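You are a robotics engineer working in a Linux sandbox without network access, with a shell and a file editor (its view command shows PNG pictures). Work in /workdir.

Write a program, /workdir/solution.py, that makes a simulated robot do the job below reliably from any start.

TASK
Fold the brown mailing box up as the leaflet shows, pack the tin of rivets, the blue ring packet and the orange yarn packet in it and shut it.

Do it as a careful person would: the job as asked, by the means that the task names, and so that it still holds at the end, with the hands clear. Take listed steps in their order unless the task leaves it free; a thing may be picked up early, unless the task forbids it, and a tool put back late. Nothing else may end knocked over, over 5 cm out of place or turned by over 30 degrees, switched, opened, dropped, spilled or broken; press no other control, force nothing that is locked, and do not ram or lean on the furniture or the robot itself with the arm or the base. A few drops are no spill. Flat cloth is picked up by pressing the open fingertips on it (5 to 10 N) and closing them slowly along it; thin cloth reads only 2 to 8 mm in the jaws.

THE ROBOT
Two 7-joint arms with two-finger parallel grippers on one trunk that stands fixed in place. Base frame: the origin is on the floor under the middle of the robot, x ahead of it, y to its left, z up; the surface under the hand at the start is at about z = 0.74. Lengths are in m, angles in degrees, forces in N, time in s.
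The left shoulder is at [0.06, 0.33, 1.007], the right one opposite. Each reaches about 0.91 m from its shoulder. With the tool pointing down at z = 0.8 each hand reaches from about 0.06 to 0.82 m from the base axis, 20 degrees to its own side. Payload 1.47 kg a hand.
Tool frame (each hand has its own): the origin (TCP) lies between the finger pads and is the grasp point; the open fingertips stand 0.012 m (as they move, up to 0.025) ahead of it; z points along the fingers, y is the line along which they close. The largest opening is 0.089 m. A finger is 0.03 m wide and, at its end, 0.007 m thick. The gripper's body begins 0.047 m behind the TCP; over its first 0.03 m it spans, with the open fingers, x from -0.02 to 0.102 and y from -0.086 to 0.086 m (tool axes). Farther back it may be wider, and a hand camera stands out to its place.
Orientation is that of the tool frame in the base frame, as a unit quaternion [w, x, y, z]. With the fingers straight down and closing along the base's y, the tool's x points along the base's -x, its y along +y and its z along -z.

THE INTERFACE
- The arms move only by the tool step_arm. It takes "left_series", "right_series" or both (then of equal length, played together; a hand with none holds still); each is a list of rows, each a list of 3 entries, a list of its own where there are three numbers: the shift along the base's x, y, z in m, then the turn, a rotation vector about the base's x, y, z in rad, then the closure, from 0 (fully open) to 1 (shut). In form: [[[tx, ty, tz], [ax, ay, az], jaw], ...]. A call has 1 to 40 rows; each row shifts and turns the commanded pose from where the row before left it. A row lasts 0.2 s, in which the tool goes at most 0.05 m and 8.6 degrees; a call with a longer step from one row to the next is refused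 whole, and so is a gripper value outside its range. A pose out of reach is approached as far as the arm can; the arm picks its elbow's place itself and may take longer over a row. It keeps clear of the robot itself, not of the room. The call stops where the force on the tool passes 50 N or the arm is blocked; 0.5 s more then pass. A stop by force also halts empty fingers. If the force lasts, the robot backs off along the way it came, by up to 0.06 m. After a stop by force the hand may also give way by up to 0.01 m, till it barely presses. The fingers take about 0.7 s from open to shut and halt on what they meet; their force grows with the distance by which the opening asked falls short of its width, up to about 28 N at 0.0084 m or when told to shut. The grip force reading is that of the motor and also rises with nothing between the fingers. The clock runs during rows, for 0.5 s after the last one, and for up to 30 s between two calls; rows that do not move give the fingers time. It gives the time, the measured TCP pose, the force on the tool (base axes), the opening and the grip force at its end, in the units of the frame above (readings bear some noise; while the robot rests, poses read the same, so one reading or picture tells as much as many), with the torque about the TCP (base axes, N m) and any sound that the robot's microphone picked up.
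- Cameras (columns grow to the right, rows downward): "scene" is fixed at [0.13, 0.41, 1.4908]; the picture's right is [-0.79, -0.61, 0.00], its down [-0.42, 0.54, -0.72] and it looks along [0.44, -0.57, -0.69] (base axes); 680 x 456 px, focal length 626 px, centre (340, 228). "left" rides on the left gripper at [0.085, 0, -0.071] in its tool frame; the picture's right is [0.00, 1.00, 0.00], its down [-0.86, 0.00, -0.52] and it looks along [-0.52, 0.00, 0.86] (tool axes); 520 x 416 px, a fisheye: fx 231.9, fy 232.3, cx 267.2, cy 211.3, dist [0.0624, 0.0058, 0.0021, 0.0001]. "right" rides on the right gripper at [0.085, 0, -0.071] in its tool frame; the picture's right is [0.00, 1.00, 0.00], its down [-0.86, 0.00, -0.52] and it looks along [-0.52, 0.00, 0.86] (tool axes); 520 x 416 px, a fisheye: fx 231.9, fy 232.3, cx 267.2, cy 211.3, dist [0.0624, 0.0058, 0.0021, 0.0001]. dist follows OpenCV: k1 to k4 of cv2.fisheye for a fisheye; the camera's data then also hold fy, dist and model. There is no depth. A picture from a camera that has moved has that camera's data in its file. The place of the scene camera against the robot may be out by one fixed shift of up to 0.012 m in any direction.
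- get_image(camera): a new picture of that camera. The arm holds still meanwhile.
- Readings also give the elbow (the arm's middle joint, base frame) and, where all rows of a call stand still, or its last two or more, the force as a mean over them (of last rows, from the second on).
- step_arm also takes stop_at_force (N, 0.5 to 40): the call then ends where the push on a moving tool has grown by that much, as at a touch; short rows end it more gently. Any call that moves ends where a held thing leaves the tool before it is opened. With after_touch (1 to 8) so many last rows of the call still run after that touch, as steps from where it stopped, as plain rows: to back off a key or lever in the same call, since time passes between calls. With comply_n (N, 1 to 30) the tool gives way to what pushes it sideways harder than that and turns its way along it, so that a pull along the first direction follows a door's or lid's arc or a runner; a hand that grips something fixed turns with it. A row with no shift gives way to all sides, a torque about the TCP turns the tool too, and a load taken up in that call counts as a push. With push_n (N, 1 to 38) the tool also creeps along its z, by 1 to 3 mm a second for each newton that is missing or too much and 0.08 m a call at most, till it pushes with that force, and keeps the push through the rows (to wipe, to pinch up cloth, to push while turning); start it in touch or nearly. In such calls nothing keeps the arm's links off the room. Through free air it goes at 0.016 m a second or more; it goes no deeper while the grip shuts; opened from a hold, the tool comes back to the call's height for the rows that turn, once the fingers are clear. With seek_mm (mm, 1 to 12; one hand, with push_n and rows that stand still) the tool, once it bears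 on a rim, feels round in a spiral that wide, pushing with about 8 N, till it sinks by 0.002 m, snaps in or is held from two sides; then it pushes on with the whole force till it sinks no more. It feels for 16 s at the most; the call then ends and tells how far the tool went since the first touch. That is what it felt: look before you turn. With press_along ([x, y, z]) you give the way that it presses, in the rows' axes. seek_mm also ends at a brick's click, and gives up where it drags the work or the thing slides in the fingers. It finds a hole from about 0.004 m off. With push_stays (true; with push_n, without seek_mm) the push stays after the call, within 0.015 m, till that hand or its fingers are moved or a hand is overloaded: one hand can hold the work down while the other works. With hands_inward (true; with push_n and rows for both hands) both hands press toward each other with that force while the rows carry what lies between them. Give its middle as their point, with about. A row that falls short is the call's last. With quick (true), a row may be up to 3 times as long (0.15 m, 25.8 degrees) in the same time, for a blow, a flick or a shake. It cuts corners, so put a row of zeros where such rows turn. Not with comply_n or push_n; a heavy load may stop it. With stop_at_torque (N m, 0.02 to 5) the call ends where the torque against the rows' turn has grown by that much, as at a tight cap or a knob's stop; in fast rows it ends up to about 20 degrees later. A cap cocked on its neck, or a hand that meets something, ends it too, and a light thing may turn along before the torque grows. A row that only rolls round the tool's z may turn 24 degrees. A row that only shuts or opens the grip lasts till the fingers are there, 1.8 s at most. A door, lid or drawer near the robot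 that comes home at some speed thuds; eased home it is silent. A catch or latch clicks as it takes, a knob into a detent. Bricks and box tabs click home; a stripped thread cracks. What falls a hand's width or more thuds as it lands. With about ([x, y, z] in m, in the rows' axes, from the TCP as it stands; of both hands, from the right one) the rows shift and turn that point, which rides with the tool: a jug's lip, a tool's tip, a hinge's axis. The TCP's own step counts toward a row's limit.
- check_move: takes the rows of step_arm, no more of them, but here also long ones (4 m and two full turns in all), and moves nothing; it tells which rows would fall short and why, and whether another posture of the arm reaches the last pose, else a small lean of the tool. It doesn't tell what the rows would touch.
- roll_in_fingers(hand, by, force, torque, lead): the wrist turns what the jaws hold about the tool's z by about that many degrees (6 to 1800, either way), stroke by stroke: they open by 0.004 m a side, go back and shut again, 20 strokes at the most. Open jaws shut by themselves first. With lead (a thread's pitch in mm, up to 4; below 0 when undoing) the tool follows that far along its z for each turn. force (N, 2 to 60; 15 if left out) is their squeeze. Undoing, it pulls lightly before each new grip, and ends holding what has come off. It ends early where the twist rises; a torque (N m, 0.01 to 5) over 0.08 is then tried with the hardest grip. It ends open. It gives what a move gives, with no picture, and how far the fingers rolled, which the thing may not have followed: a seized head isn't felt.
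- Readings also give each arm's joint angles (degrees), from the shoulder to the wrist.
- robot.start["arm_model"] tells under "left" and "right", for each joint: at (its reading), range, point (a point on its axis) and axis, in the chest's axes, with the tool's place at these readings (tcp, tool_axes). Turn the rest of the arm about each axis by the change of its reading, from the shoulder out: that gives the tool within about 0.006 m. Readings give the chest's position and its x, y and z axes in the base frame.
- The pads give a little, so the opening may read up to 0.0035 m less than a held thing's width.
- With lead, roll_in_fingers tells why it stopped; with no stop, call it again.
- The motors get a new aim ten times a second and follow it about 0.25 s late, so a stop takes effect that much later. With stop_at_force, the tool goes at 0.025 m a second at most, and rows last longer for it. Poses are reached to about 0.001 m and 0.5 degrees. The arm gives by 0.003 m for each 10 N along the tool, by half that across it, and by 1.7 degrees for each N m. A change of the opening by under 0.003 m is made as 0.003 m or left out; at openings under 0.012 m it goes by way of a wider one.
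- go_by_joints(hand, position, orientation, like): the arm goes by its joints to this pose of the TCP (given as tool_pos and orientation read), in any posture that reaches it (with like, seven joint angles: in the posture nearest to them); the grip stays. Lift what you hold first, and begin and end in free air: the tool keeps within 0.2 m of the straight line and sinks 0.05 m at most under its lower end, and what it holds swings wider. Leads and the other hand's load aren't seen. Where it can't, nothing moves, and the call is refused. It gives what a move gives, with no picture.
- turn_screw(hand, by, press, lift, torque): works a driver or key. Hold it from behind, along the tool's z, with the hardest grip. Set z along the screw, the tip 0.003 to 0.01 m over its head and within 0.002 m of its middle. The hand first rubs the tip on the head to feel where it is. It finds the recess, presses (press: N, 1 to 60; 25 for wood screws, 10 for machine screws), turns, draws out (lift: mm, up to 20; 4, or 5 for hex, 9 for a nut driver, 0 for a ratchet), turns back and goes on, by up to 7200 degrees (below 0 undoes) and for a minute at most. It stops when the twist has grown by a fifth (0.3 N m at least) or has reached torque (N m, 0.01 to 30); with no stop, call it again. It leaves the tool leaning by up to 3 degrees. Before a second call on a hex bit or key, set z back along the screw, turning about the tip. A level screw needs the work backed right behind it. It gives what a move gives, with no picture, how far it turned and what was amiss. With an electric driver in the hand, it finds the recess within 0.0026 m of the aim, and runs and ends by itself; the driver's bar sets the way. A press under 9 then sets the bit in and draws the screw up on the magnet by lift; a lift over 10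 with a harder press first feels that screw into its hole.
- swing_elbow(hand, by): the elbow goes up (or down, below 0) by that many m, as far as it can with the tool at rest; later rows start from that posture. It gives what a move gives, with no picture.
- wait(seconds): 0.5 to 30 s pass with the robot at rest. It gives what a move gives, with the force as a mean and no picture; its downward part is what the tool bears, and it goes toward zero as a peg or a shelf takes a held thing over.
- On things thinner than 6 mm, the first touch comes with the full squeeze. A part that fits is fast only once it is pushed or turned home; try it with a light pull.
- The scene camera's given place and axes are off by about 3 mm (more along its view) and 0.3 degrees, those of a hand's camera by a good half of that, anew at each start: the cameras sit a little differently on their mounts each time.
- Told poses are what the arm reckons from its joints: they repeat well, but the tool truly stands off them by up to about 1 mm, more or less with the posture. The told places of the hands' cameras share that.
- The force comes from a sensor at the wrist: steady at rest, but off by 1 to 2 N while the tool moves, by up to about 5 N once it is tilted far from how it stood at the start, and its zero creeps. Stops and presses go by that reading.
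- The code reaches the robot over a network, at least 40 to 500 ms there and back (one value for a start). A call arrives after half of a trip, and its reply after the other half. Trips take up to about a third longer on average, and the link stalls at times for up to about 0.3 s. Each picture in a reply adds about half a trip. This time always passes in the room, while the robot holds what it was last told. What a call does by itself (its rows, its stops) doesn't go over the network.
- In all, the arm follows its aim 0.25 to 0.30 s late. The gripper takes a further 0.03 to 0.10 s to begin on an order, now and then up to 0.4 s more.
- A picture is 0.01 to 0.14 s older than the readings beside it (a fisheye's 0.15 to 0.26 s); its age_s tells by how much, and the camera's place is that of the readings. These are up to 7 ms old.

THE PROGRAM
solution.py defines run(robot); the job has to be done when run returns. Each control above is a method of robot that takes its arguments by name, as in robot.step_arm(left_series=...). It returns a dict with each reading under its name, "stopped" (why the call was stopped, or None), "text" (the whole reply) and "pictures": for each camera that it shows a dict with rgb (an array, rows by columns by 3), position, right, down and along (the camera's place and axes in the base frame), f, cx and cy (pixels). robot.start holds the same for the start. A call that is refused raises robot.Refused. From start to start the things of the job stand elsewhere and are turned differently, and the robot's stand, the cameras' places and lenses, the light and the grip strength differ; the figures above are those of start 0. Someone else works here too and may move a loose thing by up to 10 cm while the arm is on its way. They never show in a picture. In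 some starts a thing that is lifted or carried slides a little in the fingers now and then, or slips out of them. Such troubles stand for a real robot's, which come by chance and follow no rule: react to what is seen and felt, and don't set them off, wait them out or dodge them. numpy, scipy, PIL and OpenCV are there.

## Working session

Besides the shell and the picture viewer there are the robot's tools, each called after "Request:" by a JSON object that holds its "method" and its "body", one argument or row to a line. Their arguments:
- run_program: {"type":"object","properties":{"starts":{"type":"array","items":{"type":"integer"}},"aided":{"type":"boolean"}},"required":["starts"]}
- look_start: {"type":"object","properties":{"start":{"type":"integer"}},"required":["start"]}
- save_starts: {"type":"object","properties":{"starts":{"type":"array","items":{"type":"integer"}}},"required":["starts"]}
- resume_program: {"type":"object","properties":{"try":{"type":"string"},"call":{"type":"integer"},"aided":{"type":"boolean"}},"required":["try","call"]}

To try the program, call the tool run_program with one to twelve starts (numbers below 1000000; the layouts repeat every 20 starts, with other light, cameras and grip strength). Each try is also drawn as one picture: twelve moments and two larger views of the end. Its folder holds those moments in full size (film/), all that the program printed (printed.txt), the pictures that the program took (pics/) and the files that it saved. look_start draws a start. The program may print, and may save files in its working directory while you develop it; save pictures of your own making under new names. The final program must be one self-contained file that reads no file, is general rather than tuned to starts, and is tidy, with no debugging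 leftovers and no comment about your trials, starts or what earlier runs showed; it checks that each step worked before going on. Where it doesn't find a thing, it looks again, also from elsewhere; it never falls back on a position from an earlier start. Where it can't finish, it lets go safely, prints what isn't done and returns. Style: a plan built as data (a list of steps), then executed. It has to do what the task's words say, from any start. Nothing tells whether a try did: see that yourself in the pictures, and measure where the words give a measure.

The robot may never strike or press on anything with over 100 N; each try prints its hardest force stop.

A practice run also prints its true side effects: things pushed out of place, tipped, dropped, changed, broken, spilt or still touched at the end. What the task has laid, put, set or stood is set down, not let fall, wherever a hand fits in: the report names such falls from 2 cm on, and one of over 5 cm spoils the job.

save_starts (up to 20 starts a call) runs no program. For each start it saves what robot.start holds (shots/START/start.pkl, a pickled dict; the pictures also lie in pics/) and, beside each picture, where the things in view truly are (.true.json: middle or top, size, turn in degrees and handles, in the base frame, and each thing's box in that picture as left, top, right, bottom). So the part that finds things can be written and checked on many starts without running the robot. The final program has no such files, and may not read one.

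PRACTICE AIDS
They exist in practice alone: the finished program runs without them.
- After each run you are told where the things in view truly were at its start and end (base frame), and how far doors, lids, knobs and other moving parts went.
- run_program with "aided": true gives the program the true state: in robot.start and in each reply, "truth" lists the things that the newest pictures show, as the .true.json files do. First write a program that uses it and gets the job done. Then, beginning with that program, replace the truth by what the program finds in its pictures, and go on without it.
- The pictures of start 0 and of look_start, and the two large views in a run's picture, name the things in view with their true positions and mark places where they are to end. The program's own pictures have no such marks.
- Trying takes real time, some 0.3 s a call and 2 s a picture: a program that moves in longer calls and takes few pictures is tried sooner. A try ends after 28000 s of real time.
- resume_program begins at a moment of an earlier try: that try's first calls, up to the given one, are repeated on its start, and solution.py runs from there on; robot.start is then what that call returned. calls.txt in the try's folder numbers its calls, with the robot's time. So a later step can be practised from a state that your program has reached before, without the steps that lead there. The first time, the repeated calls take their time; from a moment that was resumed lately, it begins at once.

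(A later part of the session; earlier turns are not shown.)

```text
truly, at the end (base frame, m): brown mailing box middle [0.428, -0.091, 0.741], turned 179.0 degrees; brown mailing box inside top [0.428, -0.092, 0.743], turned 179.0 degrees; brown mailing box wall top middle [0.429, -0.017, 0.787], turned to 89.0 degrees (shut 90.0, open 0.0); brown mailing box back wall middle [0.427, -0.168, 0.764], turned to 87.7 degrees (shut 90.0, open 0.0); brown mailing box lid middle [0.428, -0.097, 0.786], turned to 92.6 degrees (shut 90.0, open 0.0); brown mailing box front wall middle [0.429, -0.014, 0.764], turned to 89.3 degrees (shut 90.0, open 0.0); brown mailing box lid flap middle [0.429, -0.025, 0.768], turned to 87.0 degrees (shut 90.0, open 0.0); brown mailing box inner wall middle [0.429, -0.021, 0.764], turned to 90.1 degrees (shut 90.0, open 0.0); brown mailing box left back ear middle [0.478, -0.165, 0.764], turned to 89.6 degrees (shut 90.0, open 0.0); brown mailing box left front ear middle [0.478, -0.018, 0.764], turned to 89.6 degrees (shut 90.0, open 0.0); brown mailing box right lid wing middle [0.358, -0.093, 0.769], turned to 95.8 degrees (shut 90.0, open 0.0); small picking board middle [0.421, 0.128, 0.743], turned -112.0 degrees; brown mailing box left lid wing middle [0.498, -0.096, 0.769], turned to 95.1 degrees (shut 90.0, open 0.0); brown mailing box right side middle [0.351, -0.089, 0.764], turned to 89.2 degrees (shut 90.0, open 0.0); brown mailing box left side middle [0.505, -0.092, 0.764], turned to 89.2 degrees (shut 90.0, open 0.0); box folding leaflet middle [0.753, -0.261, 0.873], turned -100.0 degrees
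truly, parts that move: brown mailing box right side turns from 90 (shut) to 0 (open) degrees: 0 at the start, 0 to 126.7 on the way, 89.2 at the end; brown mailing box right back ear turns from 90 (shut) to 0 (open) degrees: 0 at the start, 0 to 151.2 on the way, 89.4 at the end; brown mailing box back wall turns from 90 (shut) to 0 (open) degrees: -0 at the start, -0.9 to 91.4 on the way, 87.7 at the end; brown mailing box right front ear turns from 90 (shut) to 0 (open) degrees: -0 at the start, -0 to 135.6 on the way, 89.6 at the end; brown mailing box front wall turns from 90 (shut) to 0 (open) degrees: -0 at the start, -0.2 to 90.5 on the way, 89.3 at the end; brown mailing box wall top turns from 90 (shut) to 0 (open) degrees: -0 at the start, -0 to 91.4 on the way, 89 at the end; brown mailing box inner wall turns from 90 (shut) to 0 (open) degrees: 0 at the start, 0 to 119.3 on the way, 90.1 at the end; brown mailing box left side turns from 90 (shut) to 0 (open) degrees: 0 at the start, 0 to 124.4 on the way, 89.2 at the end
The box is folded, packed and shut.

start 503: the program ran to its end; ended at 835 s after 420 calls; force stops 0; side effects: none; picture: runs/074_start503/film.png
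truly, at the start (base frame, m): brown mailing box middle [0.424, -0.256, 0.741], turned -177.0 degrees; tin of rivets middle [0.501, 0.041, 0.754], turned -88.0 degrees; brown mailing box inside top [0.424, -0.258, 0.743], turned -177.0 degrees; blue ring packet middle [0.581, 0.045, 0.754], turned -88.0 degrees; orange yarn packet middle [0.659, 0.048, 0.754], turned -88.0 degrees; small picking board middle [0.581, 0.045, 0.743], turned -88.0 degrees; brown mailing box inner wall middle [0.416, -0.106, 0.741], turned to 0.0 degrees (shut 90.0, open 0.0); brown mailing box wall top middle [0.417, -0.131, 0.741], turned to -0.0 degrees (shut 90.0, open 0.0); brown mailing box front wall middle [0.418, -0.157, 0.741], turned to -0.0 degrees (shut 90.0, open 0.0); brown mailing box right side middle [0.325, -0.262, 0.741], turned to -0.0 degrees (shut 90.0, open 0.0); red club t-shirt middle [0.511, 0.328, 0.77], its own corners (two of the hem, then the upper outer ends) [[0.477, 0.312, 0.747], [0.504, 0.31, 0.741], [0.569, 0.242, 0.741], [0.483, 0.428, 0.741]], the middle of its top edge [0.554, 0.354, 0.741], 21% lying open; brown mailing box right front ear middle [0.319, -0.16, 0.741], turned to -0.0 degrees (shut 90.0, open 0.0); brown mailing box left front ear middle [0.517, -0.15, 0.741], turned to -0.0 degrees (shut 90.0, open 0.0); brown mailing box left side middle [0.523, -0.251, 0.741], turned to -0.0 degrees (shut 90.0, open 0.0); brown mailing box back wall middle [0.429, -0.356, 0.741], turned to -0.0 degrees (shut 90.0, open 0.0); brown mailing box right back ear middle [0.33, -0.36, 0.741], turned to 0.0 degrees (shut 90.0, open 0.0)
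truly, at the end (base frame, m): brown mailing box middle [0.427, -0.116, 0.741], turned 180.0 degrees; brown mailing box inside top [0.427, -0.118, 0.743], turned 180.0 degrees; brown mailing box wall top middle [0.427, -0.043, 0.786], turned to 91.2 degrees (shut 90.0, open 0.0); brown mailing box back wall middle [0.427, -0.194, 0.764], turned to 87.3 degrees (shut 90.0, open 0.0); brown mailing box lid middle [0.427, -0.123, 0.785], turned to 93.6 degrees (shut 90.0, open 0.0); brown mailing box front wall middle [0.427, -0.039, 0.764], turned to 89.3 degrees (shut 90.0, open 0.0); brown mailing box lid flap middle [0.427, -0.051, 0.766], turned to 86.0 degrees (shut 90.0, open 0.0); brown mailing box inner wall middle [0.427, -0.046, 0.764], turned to 87.9 degrees (shut 90.0, open 0.0); brown mailing box left back ear middle [0.478, -0.19, 0.764], turned to 89.4 degrees (shut 90.0, open 0.0); brown mailing box left front ear middle [0.475, -0.043, 0.764], turned to 89.6 degrees (shut 90.0, open 0.0); brown mailing box right lid wing middle [0.357, -0.12, 0.768], turned to 96.8 degrees (shut 90.0, open 0.0); brown mailing box left lid wing middle [0.497, -0.121, 0.768], turned to 96.1 degrees (shut 90.0, open 0.0); brown mailing box right side middle [0.35, -0.116, 0.764], turned to 89.3 degrees (shut 90.0, open 0.0); brown mailing box left side middle [0.504, -0.116, 0.764], turned to 89.3 degrees (shut 90.0, open 0.0); small picking board middle [0.581, 0.045, 0.743], turned -88.0 degrees; red club t-shirt middle [0.511, 0.328, 0.77], its own corners (two of the hem, then the upper outer ends) [[0.477, 0.312, 0.747], [0.504, 0.31, 0.741], [0.569, 0.242, 0.741], [0.483, 0.428, 0.741]], the middle of its top edge [0.554, 0.354, 0.741], 21% lying open
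truly, parts that move: brown mailing box inner wall turns from 90 (shut) to 0 (open) degrees: 0 at the start, 0 to 118.7 on the way, 87.9 at the end; brown mailing box wall top turns from 90 (shut) to 0 (open) degrees: -0 at the start, -0 to 93.9 on the way, 91.2 at the end; brown mailing box front wall turns from 90 (shut) to 0 (open) degrees: -0 at the start, -0.2 to 90.5 on the way, 89.3 at the end; brown mailing box right side turns from 90 (shut) to 0 (open) degrees: -0 at the start, -0 to 126.6 on the way, 89.3 at the end; brown mailing box right front ear turns from 90 (shut) to 0 (open) degrees: -0 at the start, -0 to 137 on the way, 89.6 at the end; brown mailing box left front ear turns from 90 (shut) to 0 (open) degrees: -0 at the start, -0 to 135.5 on the way, 89.6 at the end; brown mailing box left side turns from 90 (shut) to 0 (open) degrees: -0 at the start, -0 to 129.3 on the way, 89.3 at the end; brown mailing box back wall turns from 90 (shut) to 0 (open) degrees: -0 at the start, -0.8 to 91.4 on the way, 87.3 at the end
The box is folded, packed and shut.

start 504: the program ran to its end; ended at 971 s after 473 calls; force stops 0; side effects: none; picture: runs/074_start504/film.png
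truly, at the start (base frame, m): brown mailing box middle [0.665, -0.262, 0.741], turned -173.0 degrees; tin of rivets middle [0.517, 0.032, 0.754], turned -40.0 degrees; brown mailing box inside top [0.665, -0.263, 0.743], turned -173.0 degrees; blue ring packet middle [0.569, 0.093, 0.754], turned -40.0 degrees; orange yarn packet middle [0.619, 0.153, 0.754], turned -40.0 degrees; brown mailing box right side middle [0.566, -0.275, 0.741], turned to -0.0 degrees (shut 90.0, open 0.0); brown mailing box right front ear middle [0.553, -0.174, 0.741], turned to -0.0 degrees (shut 90.0, open 0.0); brown mailing box right back ear middle [0.579, -0.372, 0.741], turned to 0.0 degrees (shut 90.0, open 0.0); brown mailing box front wall middle [0.652, -0.163, 0.741], turned to -0.0 degrees (shut 90.0, open 0.0); small picking board middle [0.569, 0.093, 0.743], turned -40.0 degrees; brown mailing box wall top middle [0.648, -0.138, 0.741], turned to -0.0 degrees (shut 90.0, open 0.0); brown mailing box inner wall middle [0.645, -0.112, 0.741], turned to 0.0 degrees (shut 90.0, open 0.0); brown mailing box back wall middle [0.677, -0.36, 0.741], turned to -0.0 degrees (shut 90.0, open 0.0); brown mailing box right lid wing middle [0.602, -0.468, 0.741], turned to 0.0 degrees (shut 90.0, open 0.0); brown mailing box left side middle [0.763, -0.249, 0.741], turned to -0.0 degrees (shut 90.0, open 0.0); brown mailing box left front ear middle [0.75, -0.148, 0.741], turned to -0.0 degrees (shut 90.0, open 0.0)
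truly, at the end (base frame, m): brown mailing box middle [0.489, -0.124, 0.741], turned 180.0 degrees; brown mailing box inside top [0.489, -0.126, 0.743], turned 180.0 degrees; brown mailing box wall top middle [0.489, -0.051, 0.787], turned to 88.5 degrees (shut 90.0, open 0.0); brown mailing box back wall middle [0.489, -0.202, 0.764], turned to 87.3 degrees (shut 90.0, open 0.0); brown mailing box lid middle [0.489, -0.131, 0.786], turned to 93.2 degrees (shut 90.0, open 0.0); brown mailing box front wall middle [0.489, -0.048, 0.764], turned to 89.3 degrees (shut 90.0, open 0.0); brown mailing box lid flap middle [0.489, -0.059, 0.767], turned to 86.3 degrees (shut 90.0, open 0.0); brown mailing box inner wall middle [0.489, -0.055, 0.764], turned to 90.5 degrees (shut 90.0, open 0.0); brown mailing box left back ear middle [0.54, -0.198, 0.764], turned to 89.4 degrees (shut 90.0, open 0.0); brown mailing box left front ear middle [0.537, -0.051, 0.764], turned to 89.6 degrees (shut 90.0, open 0.0); brown mailing box right lid wing middle [0.418, -0.129, 0.769], turned to 94.3 degrees (shut 90.0, open 0.0); brown mailing box left lid wing middle [0.559, -0.129, 0.769], turned to 94.8 degrees (shut 90.0, open 0.0); brown mailing box right side middle [0.412, -0.124, 0.764], turned to 89.2 degrees (shut 90.0, open 0.0); brown mailing box left side middle [0.566, -0.125, 0.764], turned to 89.2 degrees (shut 90.0, open 0.0); small picking board middle [0.569, 0.093, 0.743], turned -40.0 degrees
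truly, parts that move: brown mailing box right side turns from 90 (shut) to 0 (open) degrees: -0 at the start, -0 to 125.4 on the way, 89.2 at the end; brown mailing box right front ear turns from 90 (shut) to 0 (open) degrees: -0 at the start, -0 to 134.7 on the way, 89.6 at the end; brown mailing box right back ear turns from 90 (shut) to 0 (open) degrees: 0 at the start, 0 to 152.1 on the way, 89.4 at the end; brown mailing box front wall turns from 90 (shut) to 0 (open) degrees: -0 at the start, -0.2 to 90.5 on the way, 89.3 at the end; brown mailing box wall top turns from 90 (shut) to 0 (open) degrees: -0 at the start, -0 to 91.2 on the way, 88.5 at the end; brown mailing box inner wall turns from 90 (shut) to 0 (open) degrees: 0 at the start, 0 to 117.9 on the way, 90.5 at the end; brown mailing box back wall turns from 90 (shut) to 0 (open) degrees: -0 at the start, -0.8 to 91.2 on the way, 87.3 at the end; brown mailing box right lid wing turns from 90 (shut) to 0 (open) degrees: 0 at the start, -0.2 to 158.9 on the way, 94.3 at the end
Could not fold up the near wing: the panel's edge slipped off the finger
The box is folded, packed and shut.

start 505: the program ran to its end; ended at 830 s after 448 calls; force stops 0; side effects: none; picture: runs/074_start505/film.png
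truly, at the start (base frame, m): brown mailing box middle [0.414, -0.255, 0.741], turned 148.0 degrees; tin of rivets middle [0.385, 0.101, 0.754], turned -116.0 degrees; brown mailing box inside top [0.413, -0.257, 0.743], turned 148.0 degrees; blue ring packet middle [0.456, 0.066, 0.754], turned -116.0 degrees; orange yarn packet middle [0.527, 0.032, 0.754], turned -116.0 degrees; small picking board middle [0.456, 0.066, 0.743], turned -116.0 degrees; brown mailing box right side middle [0.33, -0.203, 0.741], turned to 0.0 degrees (shut 90.0, open 0.0); brown mailing box front wall middle [0.466, -0.171, 0.741], turned to -0.0 degrees (shut 90.0, open 0.0); brown mailing box back wall middle [0.362, -0.34, 0.741], turned to -0.0 degrees (shut 90.0, open 0.0); red club t-shirt middle [0.511, 0.328, 0.77], its own corners (two of the hem, then the upper outer ends) [[0.477, 0.312, 0.747], [0.504, 0.31, 0.741], [0.569, 0.242, 0.741], [0.483, 0.428, 0.741]], the middle of its top edge [0.554, 0.354, 0.741], 21% lying open; brown mailing box left side middle [0.499, -0.307, 0.741], turned to -0.0 degrees (shut 90.0, open 0.0); brown mailing box right front ear middle [0.383, -0.117, 0.741], turned to -0.0 degrees (shut 90.0, open 0.0); brown mailing box wall top middle [0.48, -0.149, 0.741], turned to -0.0 degrees (shut 90.0, open 0.0); brown mailing box right back ear middle [0.278, -0.288, 0.741], turned to 0.0 degrees (shut 90.0, open 0.0); brown mailing box inner wall middle [0.493, -0.127, 0.741], turned to 0.0 degrees (shut 90.0, open 0.0); brown mailing box left front ear middle [0.552, -0.221, 0.741], turned to -0.0 degrees (shut 90.0, open 0.0)
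truly, at the end (base frame, m): brown mailing box middle [0.421, -0.115, 0.741], turned 180.0 degrees; brown mailing box inside top [0.421, -0.117, 0.743], turned 180.0 degrees; brown mailing box wall top middle [0.422, -0.042, 0.786], turned to 90.9 degrees (shut 90.0, open 0.0); brown mailing box back wall middle [0.42, -0.193, 0.764], turned to 87.2 degrees (shut 90.0, open 0.0); brown mailing box lid middle [0.421, -0.122, 0.787], turned to 92.5 degrees (shut 90.0, open 0.0); brown mailing box lid flap middle [0.422, -0.05, 0.769], turned to 87.0 degrees (shut 90.0, open 0.0); brown mailing box front wall middle [0.422, -0.038, 0.764], turned to 89.3 degrees (shut 90.0, open 0.0); brown mailing box inner wall middle [0.422, -0.046, 0.764], turned to 88.2 degrees (shut 90.0, open 0.0); brown mailing box left back ear middle [0.472, -0.189, 0.764], turned to 89.3 degrees (shut 90.0, open 0.0); brown mailing box left front ear middle [0.47, -0.042, 0.764], turned to 89.6 degrees (shut 90.0, open 0.0); small picking board middle [0.456, 0.066, 0.743], turned -116.0 degrees; brown mailing box left lid wing middle [0.492, -0.12, 0.77], turned to 92.2 degrees (shut 90.0, open 0.0); brown mailing box right side middle [0.344, -0.115, 0.764], turned to 89.2 degrees (shut 90.0, open 0.0); brown mailing box left side middle [0.498, -0.116, 0.764], turned to 89.2 degrees (shut 90.0, open 0.0); box folding leaflet middle [0.714, -0.374, 0.873], turned -98.0 degrees; red club t-shirt middle [0.511, 0.328, 0.77], its own corners (two of the hem, then the upper outer ends) [[0.477, 0.312, 0.747], [0.504, 0.31, 0.741], [0.569, 0.242, 0.741], [0.483, 0.428, 0.741]], the middle of its top edge [0.554, 0.354, 0.741], 21% lying open
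truly, parts that move: brown mailing box right side turns from 90 (shut) to 0 (open) degrees: 0 at the start, 0 to 128.4 on the way, 89.2 at the end; brown mailing box front wall turns from 90 (shut) to 0 (open) degrees: -0 at the start, -0.2 to 91.7 on the way, 89.3 at the end; brown mailing box back wall turns from 90 (shut) to 0 (open) degrees: -0 at the start, -0.9 to 91.2 on the way, 87.2 at the end; brown mailing box left side turns from 90 (shut) to 0 (open) degrees: -0 at the start, -0 to 121 on the way, 89.2 at the end; brown mailing box right front ear turns from 90 (shut) to 0 (open) degrees: -0 at the start, -0 to 136.6 on the way, 89.6 at the end; brown mailing box wall top turns from 90 (shut) to 0 (open) degrees: -0 at the start, -0 to 93.7 on the way, 90.9 at the end; brown mailing box right back ear turns from 90 (shut) to 0 (open) degrees: 0 at the start, 0 to 152.3 on the way, 89.3 at the end; brown mailing box inner wall turns from 90 (shut) to 0 (open) degrees: 0 at the start, 0 to 118.4 on the way, 88.2 at the end
The box is folded, packed and shut.

start 506: the program ran to its end; ended at 937 s after 477 calls; force stops 1, the hardest at 50 N; side effects: none; picture: runs/074_start506/film.png
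truly, at the start (base frame, m): brown mailing box middle [0.542, -0.166, 0.742], turned -129.0 degrees; tin of rivets middle [0.642, 0.21, 0.754], turned 73.0 degrees; brown mailing box inside top [0.543, -0.167, 0.743], turned -129.0 degrees; blue ring packet middle [0.565, 0.233, 0.754], turned 73.0 degrees; orange yarn packet middle [0.491, 0.256, 0.754], turned 73.0 degrees; brown mailing box front wall middle [0.465, -0.104, 0.742], turned to -0.0 degrees (shut 90.0, open 0.0); brown mailing box wall top middle [0.445, -0.088, 0.742], turned to 0.0 degrees (shut 90.0, open 0.0); brown mailing box inner wall middle [0.425, -0.072, 0.742], turned to 0.0 degrees (shut 90.0, open 0.0); brown mailing box right front ear middle [0.401, -0.179, 0.742], turned to -0.0 degrees (shut 90.0, open 0.0); brown mailing box left front ear middle [0.525, -0.025, 0.742], turned to -0.0 degrees (shut 90.0, open 0.0); brown mailing box right side middle [0.48, -0.243, 0.742], turned to -0.0 degrees (shut 90.0, open 0.0); brown mailing box left side middle [0.604, -0.089, 0.742], turned to -0.0 degrees (shut 90.0, open 0.0); brown mailing box back wall middle [0.619, -0.228, 0.741], turned to 0.0 degrees (shut 90.0, open 0.0); brown mailing box right back ear middle [0.557, -0.305, 0.741], turned to 0.0 degrees (shut 90.0, open 0.0); brown mailing box left back ear middle [0.681, -0.151, 0.741], turned to 0.0 degrees (shut 90.0, open 0.0); small picking board middle [0.565, 0.233, 0.743], turned 73.0 degrees
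truly, at the end (base frame, m): brown mailing box middle [0.447, -0.134, 0.741], turned -179.0 degrees; brown mailing box inside top [0.447, -0.136, 0.743], turned -179.0 degrees; brown mailing box wall top middle [0.446, -0.061, 0.787], turned to 88.9 degrees (shut 90.0, open 0.0); brown mailing box back wall middle [0.449, -0.211, 0.764], turned to 88.0 degrees (shut 90.0, open 0.0); brown mailing box front wall middle [0.445, -0.057, 0.764], turned to 89.3 degrees (shut 90.0, open 0.0); brown mailing box lid flap middle [0.446, -0.069, 0.767], turned to 87.3 degrees (shut 90.0, open 0.0); brown mailing box lid middle [0.447, -0.141, 0.786], turned to 92.5 degrees (shut 90.0, open 0.0); brown mailing box inner wall middle [0.446, -0.064, 0.764], turned to 90.2 degrees (shut 90.0, open 0.0); brown mailing box left back ear middle [0.5, -0.206, 0.764], turned to 89.7 degrees (shut 90.0, open 0.0); brown mailing box left front ear middle [0.494, -0.06, 0.764], turned to 89.6 degrees (shut 90.0, open 0.0); brown mailing box right lid wing middle [0.377, -0.14, 0.769], turned to 94.7 degrees (shut 90.0, open 0.0); brown mailing box left lid wing middle [0.518, -0.136, 0.769], turned to 96.1 degrees (shut 90.0, open 0.0); brown mailing box right side middle [0.37, -0.136, 0.764], turned to 89.2 degrees (shut 90.0, open 0.0); brown mailing box left side middle [0.524, -0.132, 0.764], turned to 89.2 degrees (shut 90.0, open 0.0); small picking board middle [0.565, 0.233, 0.743], turned 73.0 degrees
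truly, parts that move: brown mailing box front wall turns from 90 (shut) to 0 (open) degrees: -0 at the start, -0.2 to 90.5 on the way, 89.3 at the end; brown mailing box wall top turns from 90 (shut) to 0 (open) degrees: 0 at the start, 0 to 92.1 on the way, 88.9 at the end; brown mailing box inner wall turns from 90 (shut) to 0 (open) degrees: 0 at the start, 0 to 119.6 on the way, 90.2 at the end; brown mailing box right front ear turns from 90 (shut) to 0 (open) degrees: -0 at the start, -0 to 137.6 on the way, 89.6 at the end; brown mailing box left front ear turns from 90 (shut) to 0 (open) degrees: -0 at the start, -0 to 137.3 on the way, 89.6 at the end; brown mailing box right side turns from 90 (shut) to 0 (open) degrees: -0 at the start, -0 to 126.6 on the way, 89.2 at the end; brown mailing box left side turns from 90 (shut) to 0 (open) degrees: -0 at the start, -0 to 127.9 on the way, 89.2 at the end; brown mailing box back wall turns from 90 (shut) to 0 (open) degrees: 0 at the start, -0.8 to 91.2 on the way, 88 at the end
Could not crease the back wall: stopped in row 4 (right hand): the force on the tool passed its limit at 50 N (the readings are from after the stop); the commanded pose is now the measured one
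Could not pack the orange yarn packet: a hand met something on its way down
The box is folded, packed and shut.

start 507: the program ran to its end; ended at 795 s after 427 calls; force stops 0; side effects: none; picture: runs/074_start507/film.png
truly, at the start (base frame, m): brown mailing box middle [0.41, -0.202, 0.741], turned 147.0 degrees; tin of rivets middle [0.501, 0.096, 0.754], turned 36.0 degrees; brown mailing box inside top [0.41, -0.204, 0.743], turned 147.0 degrees; blue ring packet middle [0.454, 0.16, 0.754], turned 36.0 degrees; orange yarn packet middle [0.407, 0.223, 0.754], turned 36.0 degrees; brown mailing box left side middle [0.494, -0.256, 0.741], turned to -0.0 degrees (shut 90.0, open 0.0); brown mailing box left back ear middle [0.441, -0.339, 0.741], turned to 0.0 degrees (shut 90.0, open 0.0); brown mailing box back wall middle [0.357, -0.286, 0.741], turned to -0.0 degrees (shut 90.0, open 0.0); brown mailing box left front ear middle [0.549, -0.17, 0.741], turned to -0.0 degrees (shut 90.0, open 0.0); brown mailing box front wall middle [0.464, -0.119, 0.741], turned to -0.0 degrees (shut 90.0, open 0.0); brown mailing box right side middle [0.327, -0.149, 0.741], turned to 0.0 degrees (shut 90.0, open 0.0); brown mailing box wall top middle [0.478, -0.097, 0.741], turned to -0.0 degrees (shut 90.0, open 0.0); brown mailing box left lid wing middle [0.38, -0.416, 0.741], turned to 0.0 degrees (shut 90.0, open 0.0); brown mailing box right back ear middle [0.274, -0.232, 0.741], turned to 0.0 degrees (shut 90.0, open 0.0); brown mailing box lid middle [0.306, -0.365, 0.741], turned to 0.0 degrees (shut 90.0, open 0.0); box folding leaflet middle [0.698, -0.215, 0.873], turned -84.0 degrees
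truly, at the end (base frame, m): brown mailing box middle [0.429, -0.091, 0.741], turned 178.0 degrees; brown mailing box inside top [0.429, -0.093, 0.743], turned 178.0 degrees; brown mailing box wall top middle [0.432, -0.017, 0.786], turned to 90.7 degrees (shut 90.0, open 0.0); brown mailing box back wall middle [0.427, -0.168, 0.764], turned to 89.2 degrees (shut 90.0, open 0.0); brown mailing box front wall middle [0.432, -0.014, 0.764], turned to 89.3 degrees (shut 90.0, open 0.0); brown mailing box lid middle [0.429, -0.096, 0.785], turned to 92.0 degrees (shut 90.0, open 0.0); brown mailing box inner wall middle [0.432, -0.021, 0.764], turned to 88.4 degrees (shut 90.0, open 0.0); brown mailing box lid flap middle [0.431, -0.025, 0.765], turned to 88.0 degrees (shut 90.0, open 0.0); brown mailing box left back ear middle [0.479, -0.166, 0.764], turned to 89.5 degrees (shut 90.0, open 0.0); brown mailing box left front ear middle [0.48, -0.019, 0.764], turned to 89.6 degrees (shut 90.0, open 0.0); brown mailing box right lid wing middle [0.359, -0.092, 0.768], turned to 96.3 degrees (shut 90.0, open 0.0); brown mailing box left lid wing middle [0.5, -0.096, 0.768], turned to 95.6 degrees (shut 90.0, open 0.0); brown mailing box right side middle [0.353, -0.089, 0.764], turned to 89.2 degrees (shut 90.0, open 0.0); brown mailing box left side middle [0.506, -0.093, 0.764], turned to 89.2 degrees (shut 90.0, open 0.0); small picking board middle [0.454, 0.16, 0.743], turned 36.0 degrees; box folding leaflet middle [0.698, -0.215, 0.873], turned -84.0 degrees
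truly, parts that move: brown mailing box left side turns from 90 (shut) to 0 (open) degrees: -0 at the start, -0 to 127.6 on the way, 89.2 at the end; brown mailing box left back ear turns from 90 (shut) to 0 (open) degrees: 0 at the start, 0 to 151.1 on the way, 89.5 at the end; brown mailing box back wall turns from 90 (shut) to 0 (open) degrees: -0 at the start, -0.7 to 91.5 on the way, 89.2 at the end; brown mailing box left front ear turns from 90 (shut) to 0 (open) degrees: -0 at the start, -0 to 138.6 on the way, 89.6 at the end; brown mailing box front wall turns from 90 (shut) to 0 (open) degrees: -0 at the start, -0.2 to 91.6 on the way, 89.3 at the end; brown mailing box right side turns from 90 (shut) to 0 (open) degrees: 0 at the start, 0 to 126.7 on the way, 89.2 at the end; brown mailing box wall top turns from 90 (shut) to 0 (open) degrees: -0 at the start, -0 to 92.8 on the way, 90.7 at the end; brown mailing box left lid wing turns from 90 (shut) to 0 (open) degrees: 0 at the start, 0 to 161.1 on the way, 95.6 at the end
The box is folded, packed and shut.

start 508: the program ran to its end; ended at 844 s after 429 calls; force stops 0; side effects: none; picture: runs/074_start508/film.png
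truly, at the start (base frame, m): brown mailing box middle [0.619, -0.349, 0.741], turned -176.0 degrees; tin of rivets middle [0.646, 0.077, 0.754], turned 95.0 degrees; brown mailing box inside top [0.619, -0.351, 0.743], turned -176.0 degrees; blue ring packet middle [0.567, 0.071, 0.754], turned 95.0 degrees; orange yarn packet middle [0.489, 0.064, 0.754], turned 95.0 degrees; brown mailing box right side middle [0.52, -0.356, 0.741], turned to -0.0 degrees (shut 90.0, open 0.0); brown mailing box right front ear middle [0.513, -0.254, 0.741], turned to -0.0 degrees (shut 90.0, open 0.0); small picking board middle [0.567, 0.071, 0.743], turned 95.0 degrees; brown mailing box right back ear middle [0.527, -0.454, 0.741], turned to 0.0 degrees (shut 90.0, open 0.0); brown mailing box front wall middle [0.612, -0.25, 0.741], turned to -0.0 degrees (shut 90.0, open 0.0); brown mailing box wall top middle [0.611, -0.224, 0.741], turned to -0.0 degrees (shut 90.0, open 0.0); brown mailing box inner wall middle [0.609, -0.199, 0.741], turned to 0.0 degrees (shut 90.0, open 0.0); brown mailing box back wall middle [0.625, -0.448, 0.741], turned to -0.0 degrees (shut 90.0, open 0.0); red club t-shirt middle [0.611, 0.328, 0.77], its own corners (two of the hem, then the upper outer ends) [[0.577, 0.312, 0.747], [0.604, 0.31, 0.741], [0.669, 0.242, 0.741], [0.583, 0.428, 0.741]], the middle of its top edge [0.654, 0.354, 0.741], 21% lying open; brown mailing box right lid wing middle [0.543, -0.551, 0.741], turned to 0.0 degrees (shut 90.0, open 0.0); brown mailing box left side middle [0.718, -0.343, 0.741], turned to -0.0 degrees (shut 90.0, open 0.0)
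truly, at the end (base frame, m): brown mailing box middle [0.491, -0.094, 0.741], turned -180.0 degrees; brown mailing box inside top [0.491, -0.096, 0.743], turned -180.0 degrees; brown mailing box wall top middle [0.49, -0.02, 0.786], turned to 91.3 degrees (shut 90.0, open 0.0); brown mailing box back wall middle [0.492, -0.172, 0.764], turned to 87.2 degrees (shut 90.0, open 0.0); brown mailing box lid flap middle [0.491, -0.029, 0.768], turned to 86.6 degrees (shut 90.0, open 0.0); brown mailing box front wall middle [0.49, -0.017, 0.764], turned to 89.3 degrees (shut 90.0, open 0.0); brown mailing box lid middle [0.491, -0.101, 0.786], turned to 93.0 degrees (shut 90.0, open 0.0); brown mailing box inner wall middle [0.49, -0.024, 0.764], turned to 87.8 degrees (shut 90.0, open 0.0); brown mailing box left back ear middle [0.543, -0.167, 0.764], turned to 89.5 degrees (shut 90.0, open 0.0); brown mailing box left front ear middle [0.539, -0.02, 0.764], turned to 89.6 degrees (shut 90.0, open 0.0); brown mailing box right lid wing middle [0.421, -0.099, 0.769], turned to 96.5 degrees (shut 90.0, open 0.0); small picking board middle [0.567, 0.071, 0.743], turned 95.0 degrees; brown mailing box left lid wing middle [0.562, -0.098, 0.769], turned to 93.8 degrees (shut 90.0, open 0.0); brown mailing box right side middle [0.414, -0.094, 0.764], turned to 89.3 degrees (shut 90.0, open 0.0); brown mailing box left side middle [0.568, -0.093, 0.764], turned to 89.3 degrees (shut 90.0, open 0.0); red club t-shirt middle [0.611, 0.328, 0.77], its own corners (two of the hem, then the upper outer ends) [[0.577, 0.312, 0.747], [0.604, 0.31, 0.741], [0.669, 0.242, 0.741], [0.583, 0.428, 0.741]], the middle of its top edge [0.654, 0.354, 0.741], 21% lying open
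truly, parts that move: brown mailing box right side turns from 90 (shut) to 0 (open) degrees: -0 at the start, -0 to 127.2 on the way, 89.3 at the end; brown mailing box right front ear turns from 90 (shut) to 0 (open) degrees: -0 at the start, -0 to 136.3 on the way, 89.6 at the end; brown mailing box right back ear turns from 90 (shut) to 0 (open) degrees: 0 at the start, 0 to 152.4 on the way, 89.3 at the end; brown mailing box front wall turns from 90 (shut) to 0 (open) degrees: -0 at the start, -0.2 to 90.5 on the way, 89.3 at the end; brown mailing box wall top turns from 90 (shut) to 0 (open) degrees: -0 at the start, -0 to 93.8 on the way, 91.3 at the end; brown mailing box inner wall turns from 90 (shut) to 0 (open) degrees: 0 at the start, 0 to 116.3 on the way, 87.8 at the end; brown mailing box back wall turns from 90 (shut) to 0 (open) degrees: -0 at the start, -0.8 to 91.4 on the way, 87.2 at the end; brown mailing box right lid wing turns from 90 (shut) to 0 (open) degrees: 0 at the start, 0 to 162.3 on the way, 96.5 at the end
The box is folded, packed and shut.

start 510: the program ran to its end; ended at 890 s after 415 calls; force stops 0; side effects: none; picture: runs/074_start510/film.png
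truly, at the start (base frame, m): brown mailing box middle [0.481, -0.214, 0.741], turned -169.0 degrees; tin of rivets middle [0.548, 0.124, 0.754], turned 78.0 degrees; brown mailing box inside top [0.481, -0.216, 0.743], turned -169.0 degrees; blue ring packet middle [0.47, 0.141, 0.754], turned 78.0 degrees; orange yarn packet middle [0.394, 0.157, 0.754], turned 78.0 degrees; brown mailing box right side middle [0.383, -0.232, 0.741], turned to -0.0 degrees (shut 90.0, open 0.0); brown mailing box front wall middle [0.462, -0.116, 0.741], turned to -0.0 degrees (shut 90.0, open 0.0); brown mailing box back wall middle [0.499, -0.312, 0.741], turned to -0.0 degrees (shut 90.0, open 0.0); brown mailing box left side middle [0.578, -0.196, 0.741], turned to -0.0 degrees (shut 90.0, open 0.0); brown mailing box wall top middle [0.457, -0.091, 0.741], turned to -0.0 degrees (shut 90.0, open 0.0); brown mailing box right front ear middle [0.364, -0.132, 0.741], turned to -0.0 degrees (shut 90.0, open 0.0); small picking board middle [0.47, 0.141, 0.743], turned 78.0 degrees; brown mailing box right back ear middle [0.402, -0.329, 0.741], turned to 0.0 degrees (shut 90.0, open 0.0); brown mailing box inner wall middle [0.453, -0.066, 0.741], turned to 0.0 degrees (shut 90.0, open 0.0); brown mailing box left front ear middle [0.559, -0.096, 0.741], turned to -0.0 degrees (shut 90.0, open 0.0); brown mailing box left back ear middle [0.596, -0.293, 0.741], turned to 0.0 degrees (shut 90.0, open 0.0)
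truly, at the end (base frame, m): brown mailing box middle [0.421, -0.135, 0.741], turned -179.0 degrees; brown mailing box inside top [0.421, -0.137, 0.743], turned -179.0 degrees; brown mailing box wall top middle [0.419, -0.061, 0.787], turned to 89.7 degrees (shut 90.0, open 0.0); brown mailing box back wall middle [0.423, -0.212, 0.764], turned to 87.3 degrees (shut 90.0, open 0.0); brown mailing box lid middle [0.421, -0.142, 0.785], turned to 93.6 degrees (shut 90.0, open 0.0); brown mailing box front wall middle [0.419, -0.058, 0.764], turned to 89.3 degrees (shut 90.0, open 0.0); brown mailing box lid flap middle [0.419, -0.07, 0.766], turned to 86.0 degrees (shut 90.0, open 0.0); brown mailing box inner wall middle [0.419, -0.065, 0.764], turned to 89.4 degrees (shut 90.0, open 0.0); brown mailing box left back ear middle [0.474, -0.207, 0.764], turned to 89.4 degrees (shut 90.0, open 0.0); brown mailing box left front ear middle [0.467, -0.06, 0.764], turned to 89.6 degrees (shut 90.0, open 0.0); brown mailing box right lid wing middle [0.351, -0.141, 0.768], turned to 97.1 degrees (shut 90.0, open 0.0); brown mailing box left lid wing middle [0.491, -0.138, 0.768], turned to 94.8 degrees (shut 90.0, open 0.0); brown mailing box right side middle [0.344, -0.137, 0.764], turned to 89.3 degrees (shut 90.0, open 0.0); brown mailing box left side middle [0.498, -0.133, 0.764], turned to 89.3 degrees (shut 90.0, open 0.0); small picking board middle [0.47, 0.141, 0.743], turned 78.0 degrees; box folding leaflet middle [0.773, -0.071, 0.873], turned -90.0 degrees
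truly, parts that move: brown mailing box right side turns from 90 (shut) to 0 (open) degrees: -0 at the start, -0 to 127.2 on the way, 89.3 at the end; brown mailing box front wall turns from 90 (shut) to 0 (open) degrees: -0 at the start, -0.2 to 90.5 on the way, 89.3 at the end; brown mailing box back wall turns from 90 (shut) to 0 (open) degrees: -0 at the start, -0.8 to 91.4 on the way, 87.3 at the end; brown mailing box left side turns from 90 (shut) to 0 (open) degrees: -0 at the start, -0 to 126.8 on the way, 89.3 at the end; brown mailing box wall top turns from 90 (shut) to 0 (open) degrees: -0 at the start, -0 to 92 on the way, 89.7 at the end; brown mailing box right front ear turns from 90 (shut) to 0 (open) degrees: -0 at the start, -0 to 136.7 on the way, 89.6 at the end; brown mailing box right back ear turns from 90 (shut) to 0 (open) degrees: 0 at the start, 0 to 152.7 on the way, 89.4 at the end; brown mailing box inner wall turns from 90 (shut) to 0 (open) degrees: 0 at the start, 0 to 119 on the way, 89.4 at the end
The box is folded, packed and shut.
```

View /workdir/runs/074_start506/film.png

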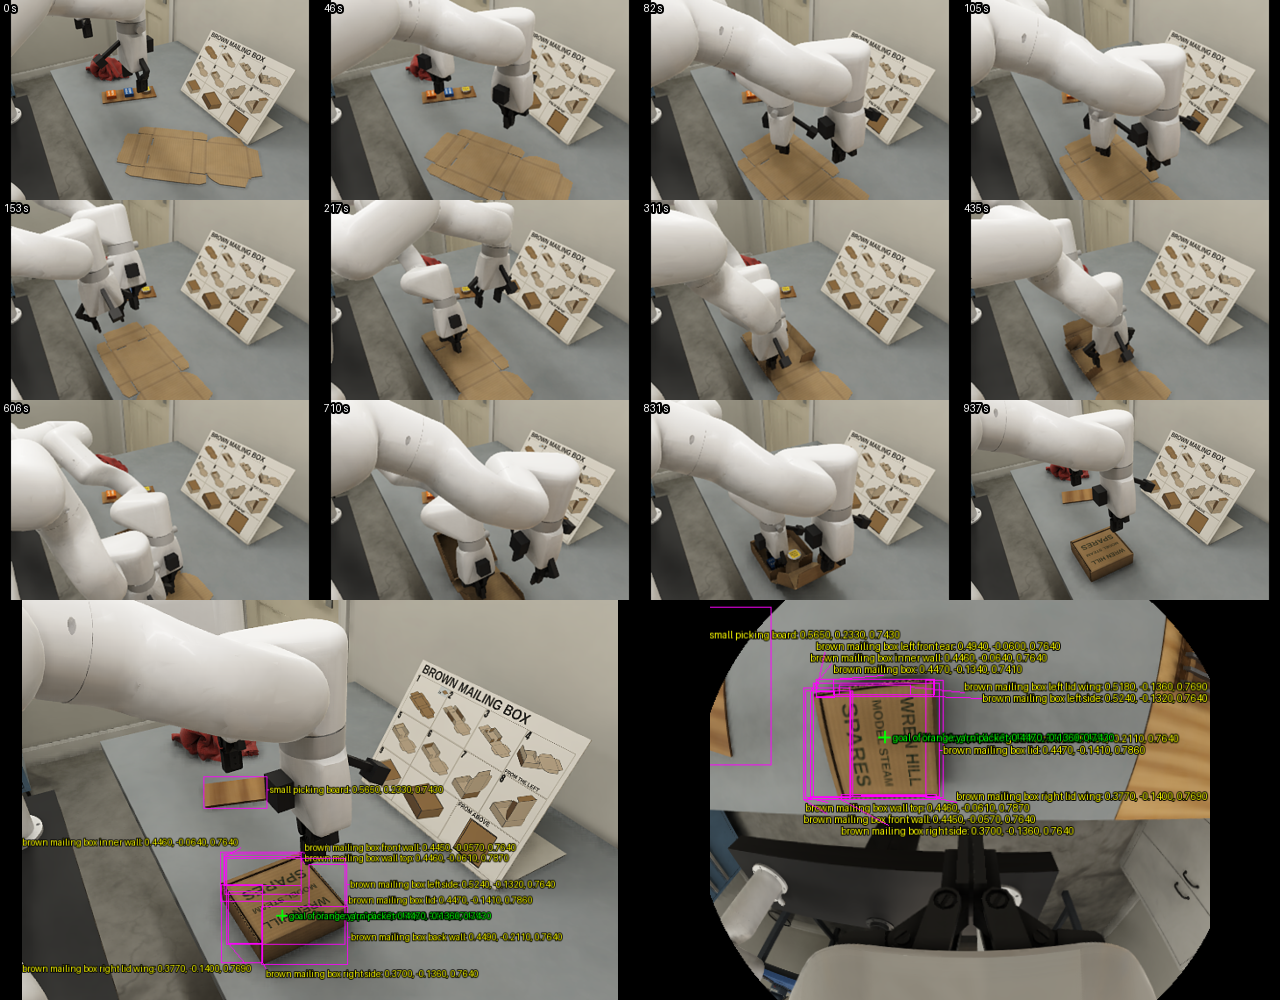

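```bash
cd /workdir; ls runs/074_start506 runs/074_start506/pics | head -30; ls runs/074_start506/pics | tail -22 | tr '\n' ' '; grep -n -i "stop" runs/074_start506/calls.txt | grep -v stop_at | head; sed -n 300,306p runs/074_start506/calls.txt | cut -c1-200
```

```text
runs/074_start506:
calls.txt
film
film.png
pics
printed.txt
solution.py

runs/074_start506/pics:
000_left.json
000_left.png
000_right.json
000_right.png
000_scene.json
000_scene.png
009_left.json
009_left.png
010_right.json
010_right.png
025_left.json
025_left.png
026_right.json
026_right.png
042_left.json
042_left.png
043_right.json
043_right.png
056_left.json
056_left.png
057_right.json
477_right.json 477_right.png 481_left.json 481_left.png 483_left.json 483_left.png 490_left.json 490_left.png 491_right.json 491_right.png 495_left.json 495_left.png 497_left.json 497_left.png 509_left.json 509_left.png 510_right.json 510_right.png 530_left.json 530_left.png 531_right.json 531_right.png 300 606.1 s step_arm
301 607.4 s step_arm
302 608.5 s step_arm
303 609.8 s step_arm
304 610.9 s step_arm
305 612.0 s step_arm
306 613.6 s step_arm
```

```bash
cd /workdir; cat > t25.py <<'E'
import glob,sys,cv2,numpy as np
tiles=[]
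for d in sorted(glob.glob('runs/%s_*'%sys.argv[1])):
    p=sorted(glob.glob(d+'/pics/*_left.png'))
    col=[cv2.imread(q)[40:300,130:390] for q in p[-2:]]
    cv2.putText(col[0],d[-3:],(5,20),0,0.7,(0,0,255),2)
    tiles.append(np.vstack(col))
while len(tiles)%2: tiles.append(tiles[0]*0)
n=len(tiles)//2
cv2.imwrite('v/end.png',np.vstack([np.hstack(tiles[:n]),np.hstack(tiles[n:])]))
E
python t25.py 074; awk '$4!="step_arm" && $1>225 && $1<310' runs/074_start506/calls.txt | tr '\n' ';'; echo; awk '$1>255 && $1<295' runs/074_start506/calls.txt | sed 's/ s step_arm//' | tr '\n' ';'
```

```text
250 509.9 s get_image;251 510.3 s get_image;268 538.7 s get_image;269 539.0 s get_image;283 575.3 s wait;287 583.9 s get_image;288 584.3 s get_image;
256 521.4;257 522.5;258 523.3;259 524.2;260 525.1;261 526.4;262 529.5;263 530.9;264 532.8;265 533.9;266 535.1;267 538.5;268 538.7 s get_image;269 539.0 s get_image;270 541.3;271 544.6;272 546.3;273 549.4;274 550.3;275 551.4;276 552.4;277 553.4;278 554.2;279 555.6;280 558.6;281 560.1;282 566.5;283 575.3 s wait;284 578.5;285 580.4;286 583.7;287 583.9 s get_image;288 584.3 s get_image;289 586.5;290 590.1;291 591.8;292 595.0;293 596.1;294 597.2;
```

View /workdir/v/end.png

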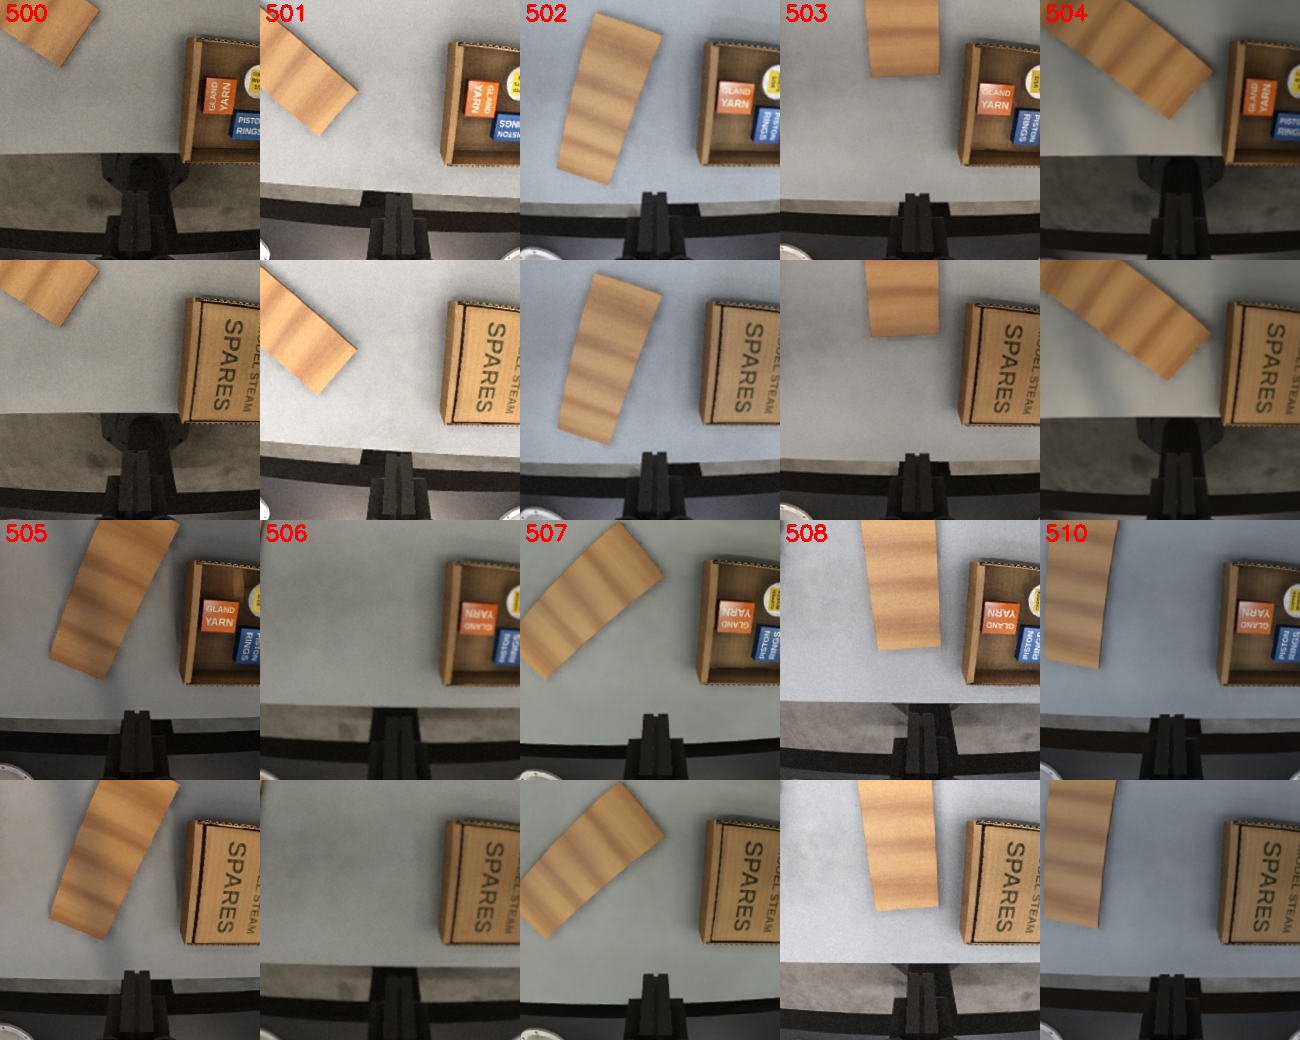

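```bash
cd /workdir; for s in 500 506; do echo $s; tail -75 runs/074_start$s/calls.txt | head -56 | sed -e 's/ s step_arm//' -e 's/ s get_image/ IMG/' | tr '\n' ';'; echo; done
for s in 500 504; do echo $s; awk '$4!="step_arm" && $1>255 && $1<385 {printf "%s:%s ",$1,substr($4,1,3)}' runs/074_start$s/calls.txt; echo; done
cat > t26.py <<'E'
import glob,sys,cv2,numpy as np
rows=[]
for d in sys.argv[1:]:
    p=sorted(glob.glob('runs/'+d+'/pics/*_left.png'))[-8:-2]
    t=[]
    for q in p:
        im=cv2.resize(cv2.imread(q)[20:380,60:470],(246,216)); cv2.putText(im,q[-12:-9],(5,20),0,0.6,(0,0,255),2); t.append(im)
    rows.append(np.hstack(t))
cv2.imwrite('v/end.png',np.vstack(rows))
E
python t26.py 074_start500 074_start506
```

```text
500
407 837.7 IMG;408 838.1 IMG;409 841.7;410 844.3;411 845.8;412 846.1 IMG;413 848.0;414 848.2 IMG;415 849.8;416 853.2;417 855.4;418 859.6;419 863.0;420 865.4;421 867.2;422 869.1;423 870.7;424 872.7;425 872.9 IMG;426 873.3 IMG;427 875.8;428 878.7;429 880.2;430 880.5 IMG;431 882.5;432 882.7 IMG;433 884.1;434 887.5;435 889.5;436 893.5;437 895.1;438 896.9;439 898.0;440 899.2;441 902.6;442 902.8 IMG;443 903.2 IMG;444 906.0;445 909.2;446 910.8;447 911.0 IMG;448 912.9;449 913.1 IMG;450 914.6;451 918.0;452 920.2;453 922.7;454 925.7;455 928.0;456 929.7;457 931.5;458 933.3;459 936.7;460 936.9 IMG;461 937.4 IMG;462 939.8;
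506
403 798.0;404 799.5;405 802.1;406 802.3 IMG;407 802.6 IMG;408 805.6;409 809.2;410 810.7;411 810.9 IMG;412 812.8;413 812.9 IMG;414 814.3;415 817.5;416 819.7;417 824.0;418 827.3;419 829.6;420 831.3;421 833.0;422 834.5;423 836.2;424 836.4 IMG;425 836.7 IMG;426 839.7;427 842.6;428 844.1;429 844.3 IMG;430 846.0;431 846.2 IMG;432 847.6;433 850.7;434 852.4;435 853.5;436 854.6;437 857.3;438 857.5 IMG;439 857.9 IMG;440 860.7;441 863.6;442 865.1;443 865.3 IMG;444 867.2;445 867.4 IMG;446 868.7;447 872.0;448 874.0;449 878.2;450 881.1;451 883.5;452 885.2;453 886.9;454 888.5;455 891.9;456 892.0 IMG;457 892.4 IMG;458 895.0;
500
257:get 258:get 272:wai 276:get 277:get 302:get 303:get 317:wai 322:get 323:get 347:wai 352:get 353:get 377:wai 382:get 383:get 
504
256:get 266:get 267:get 281:wai 285:get 286:get 311:get 312:get 326:wai 331:get 332:get 356:wai 361:get 362:get 
```

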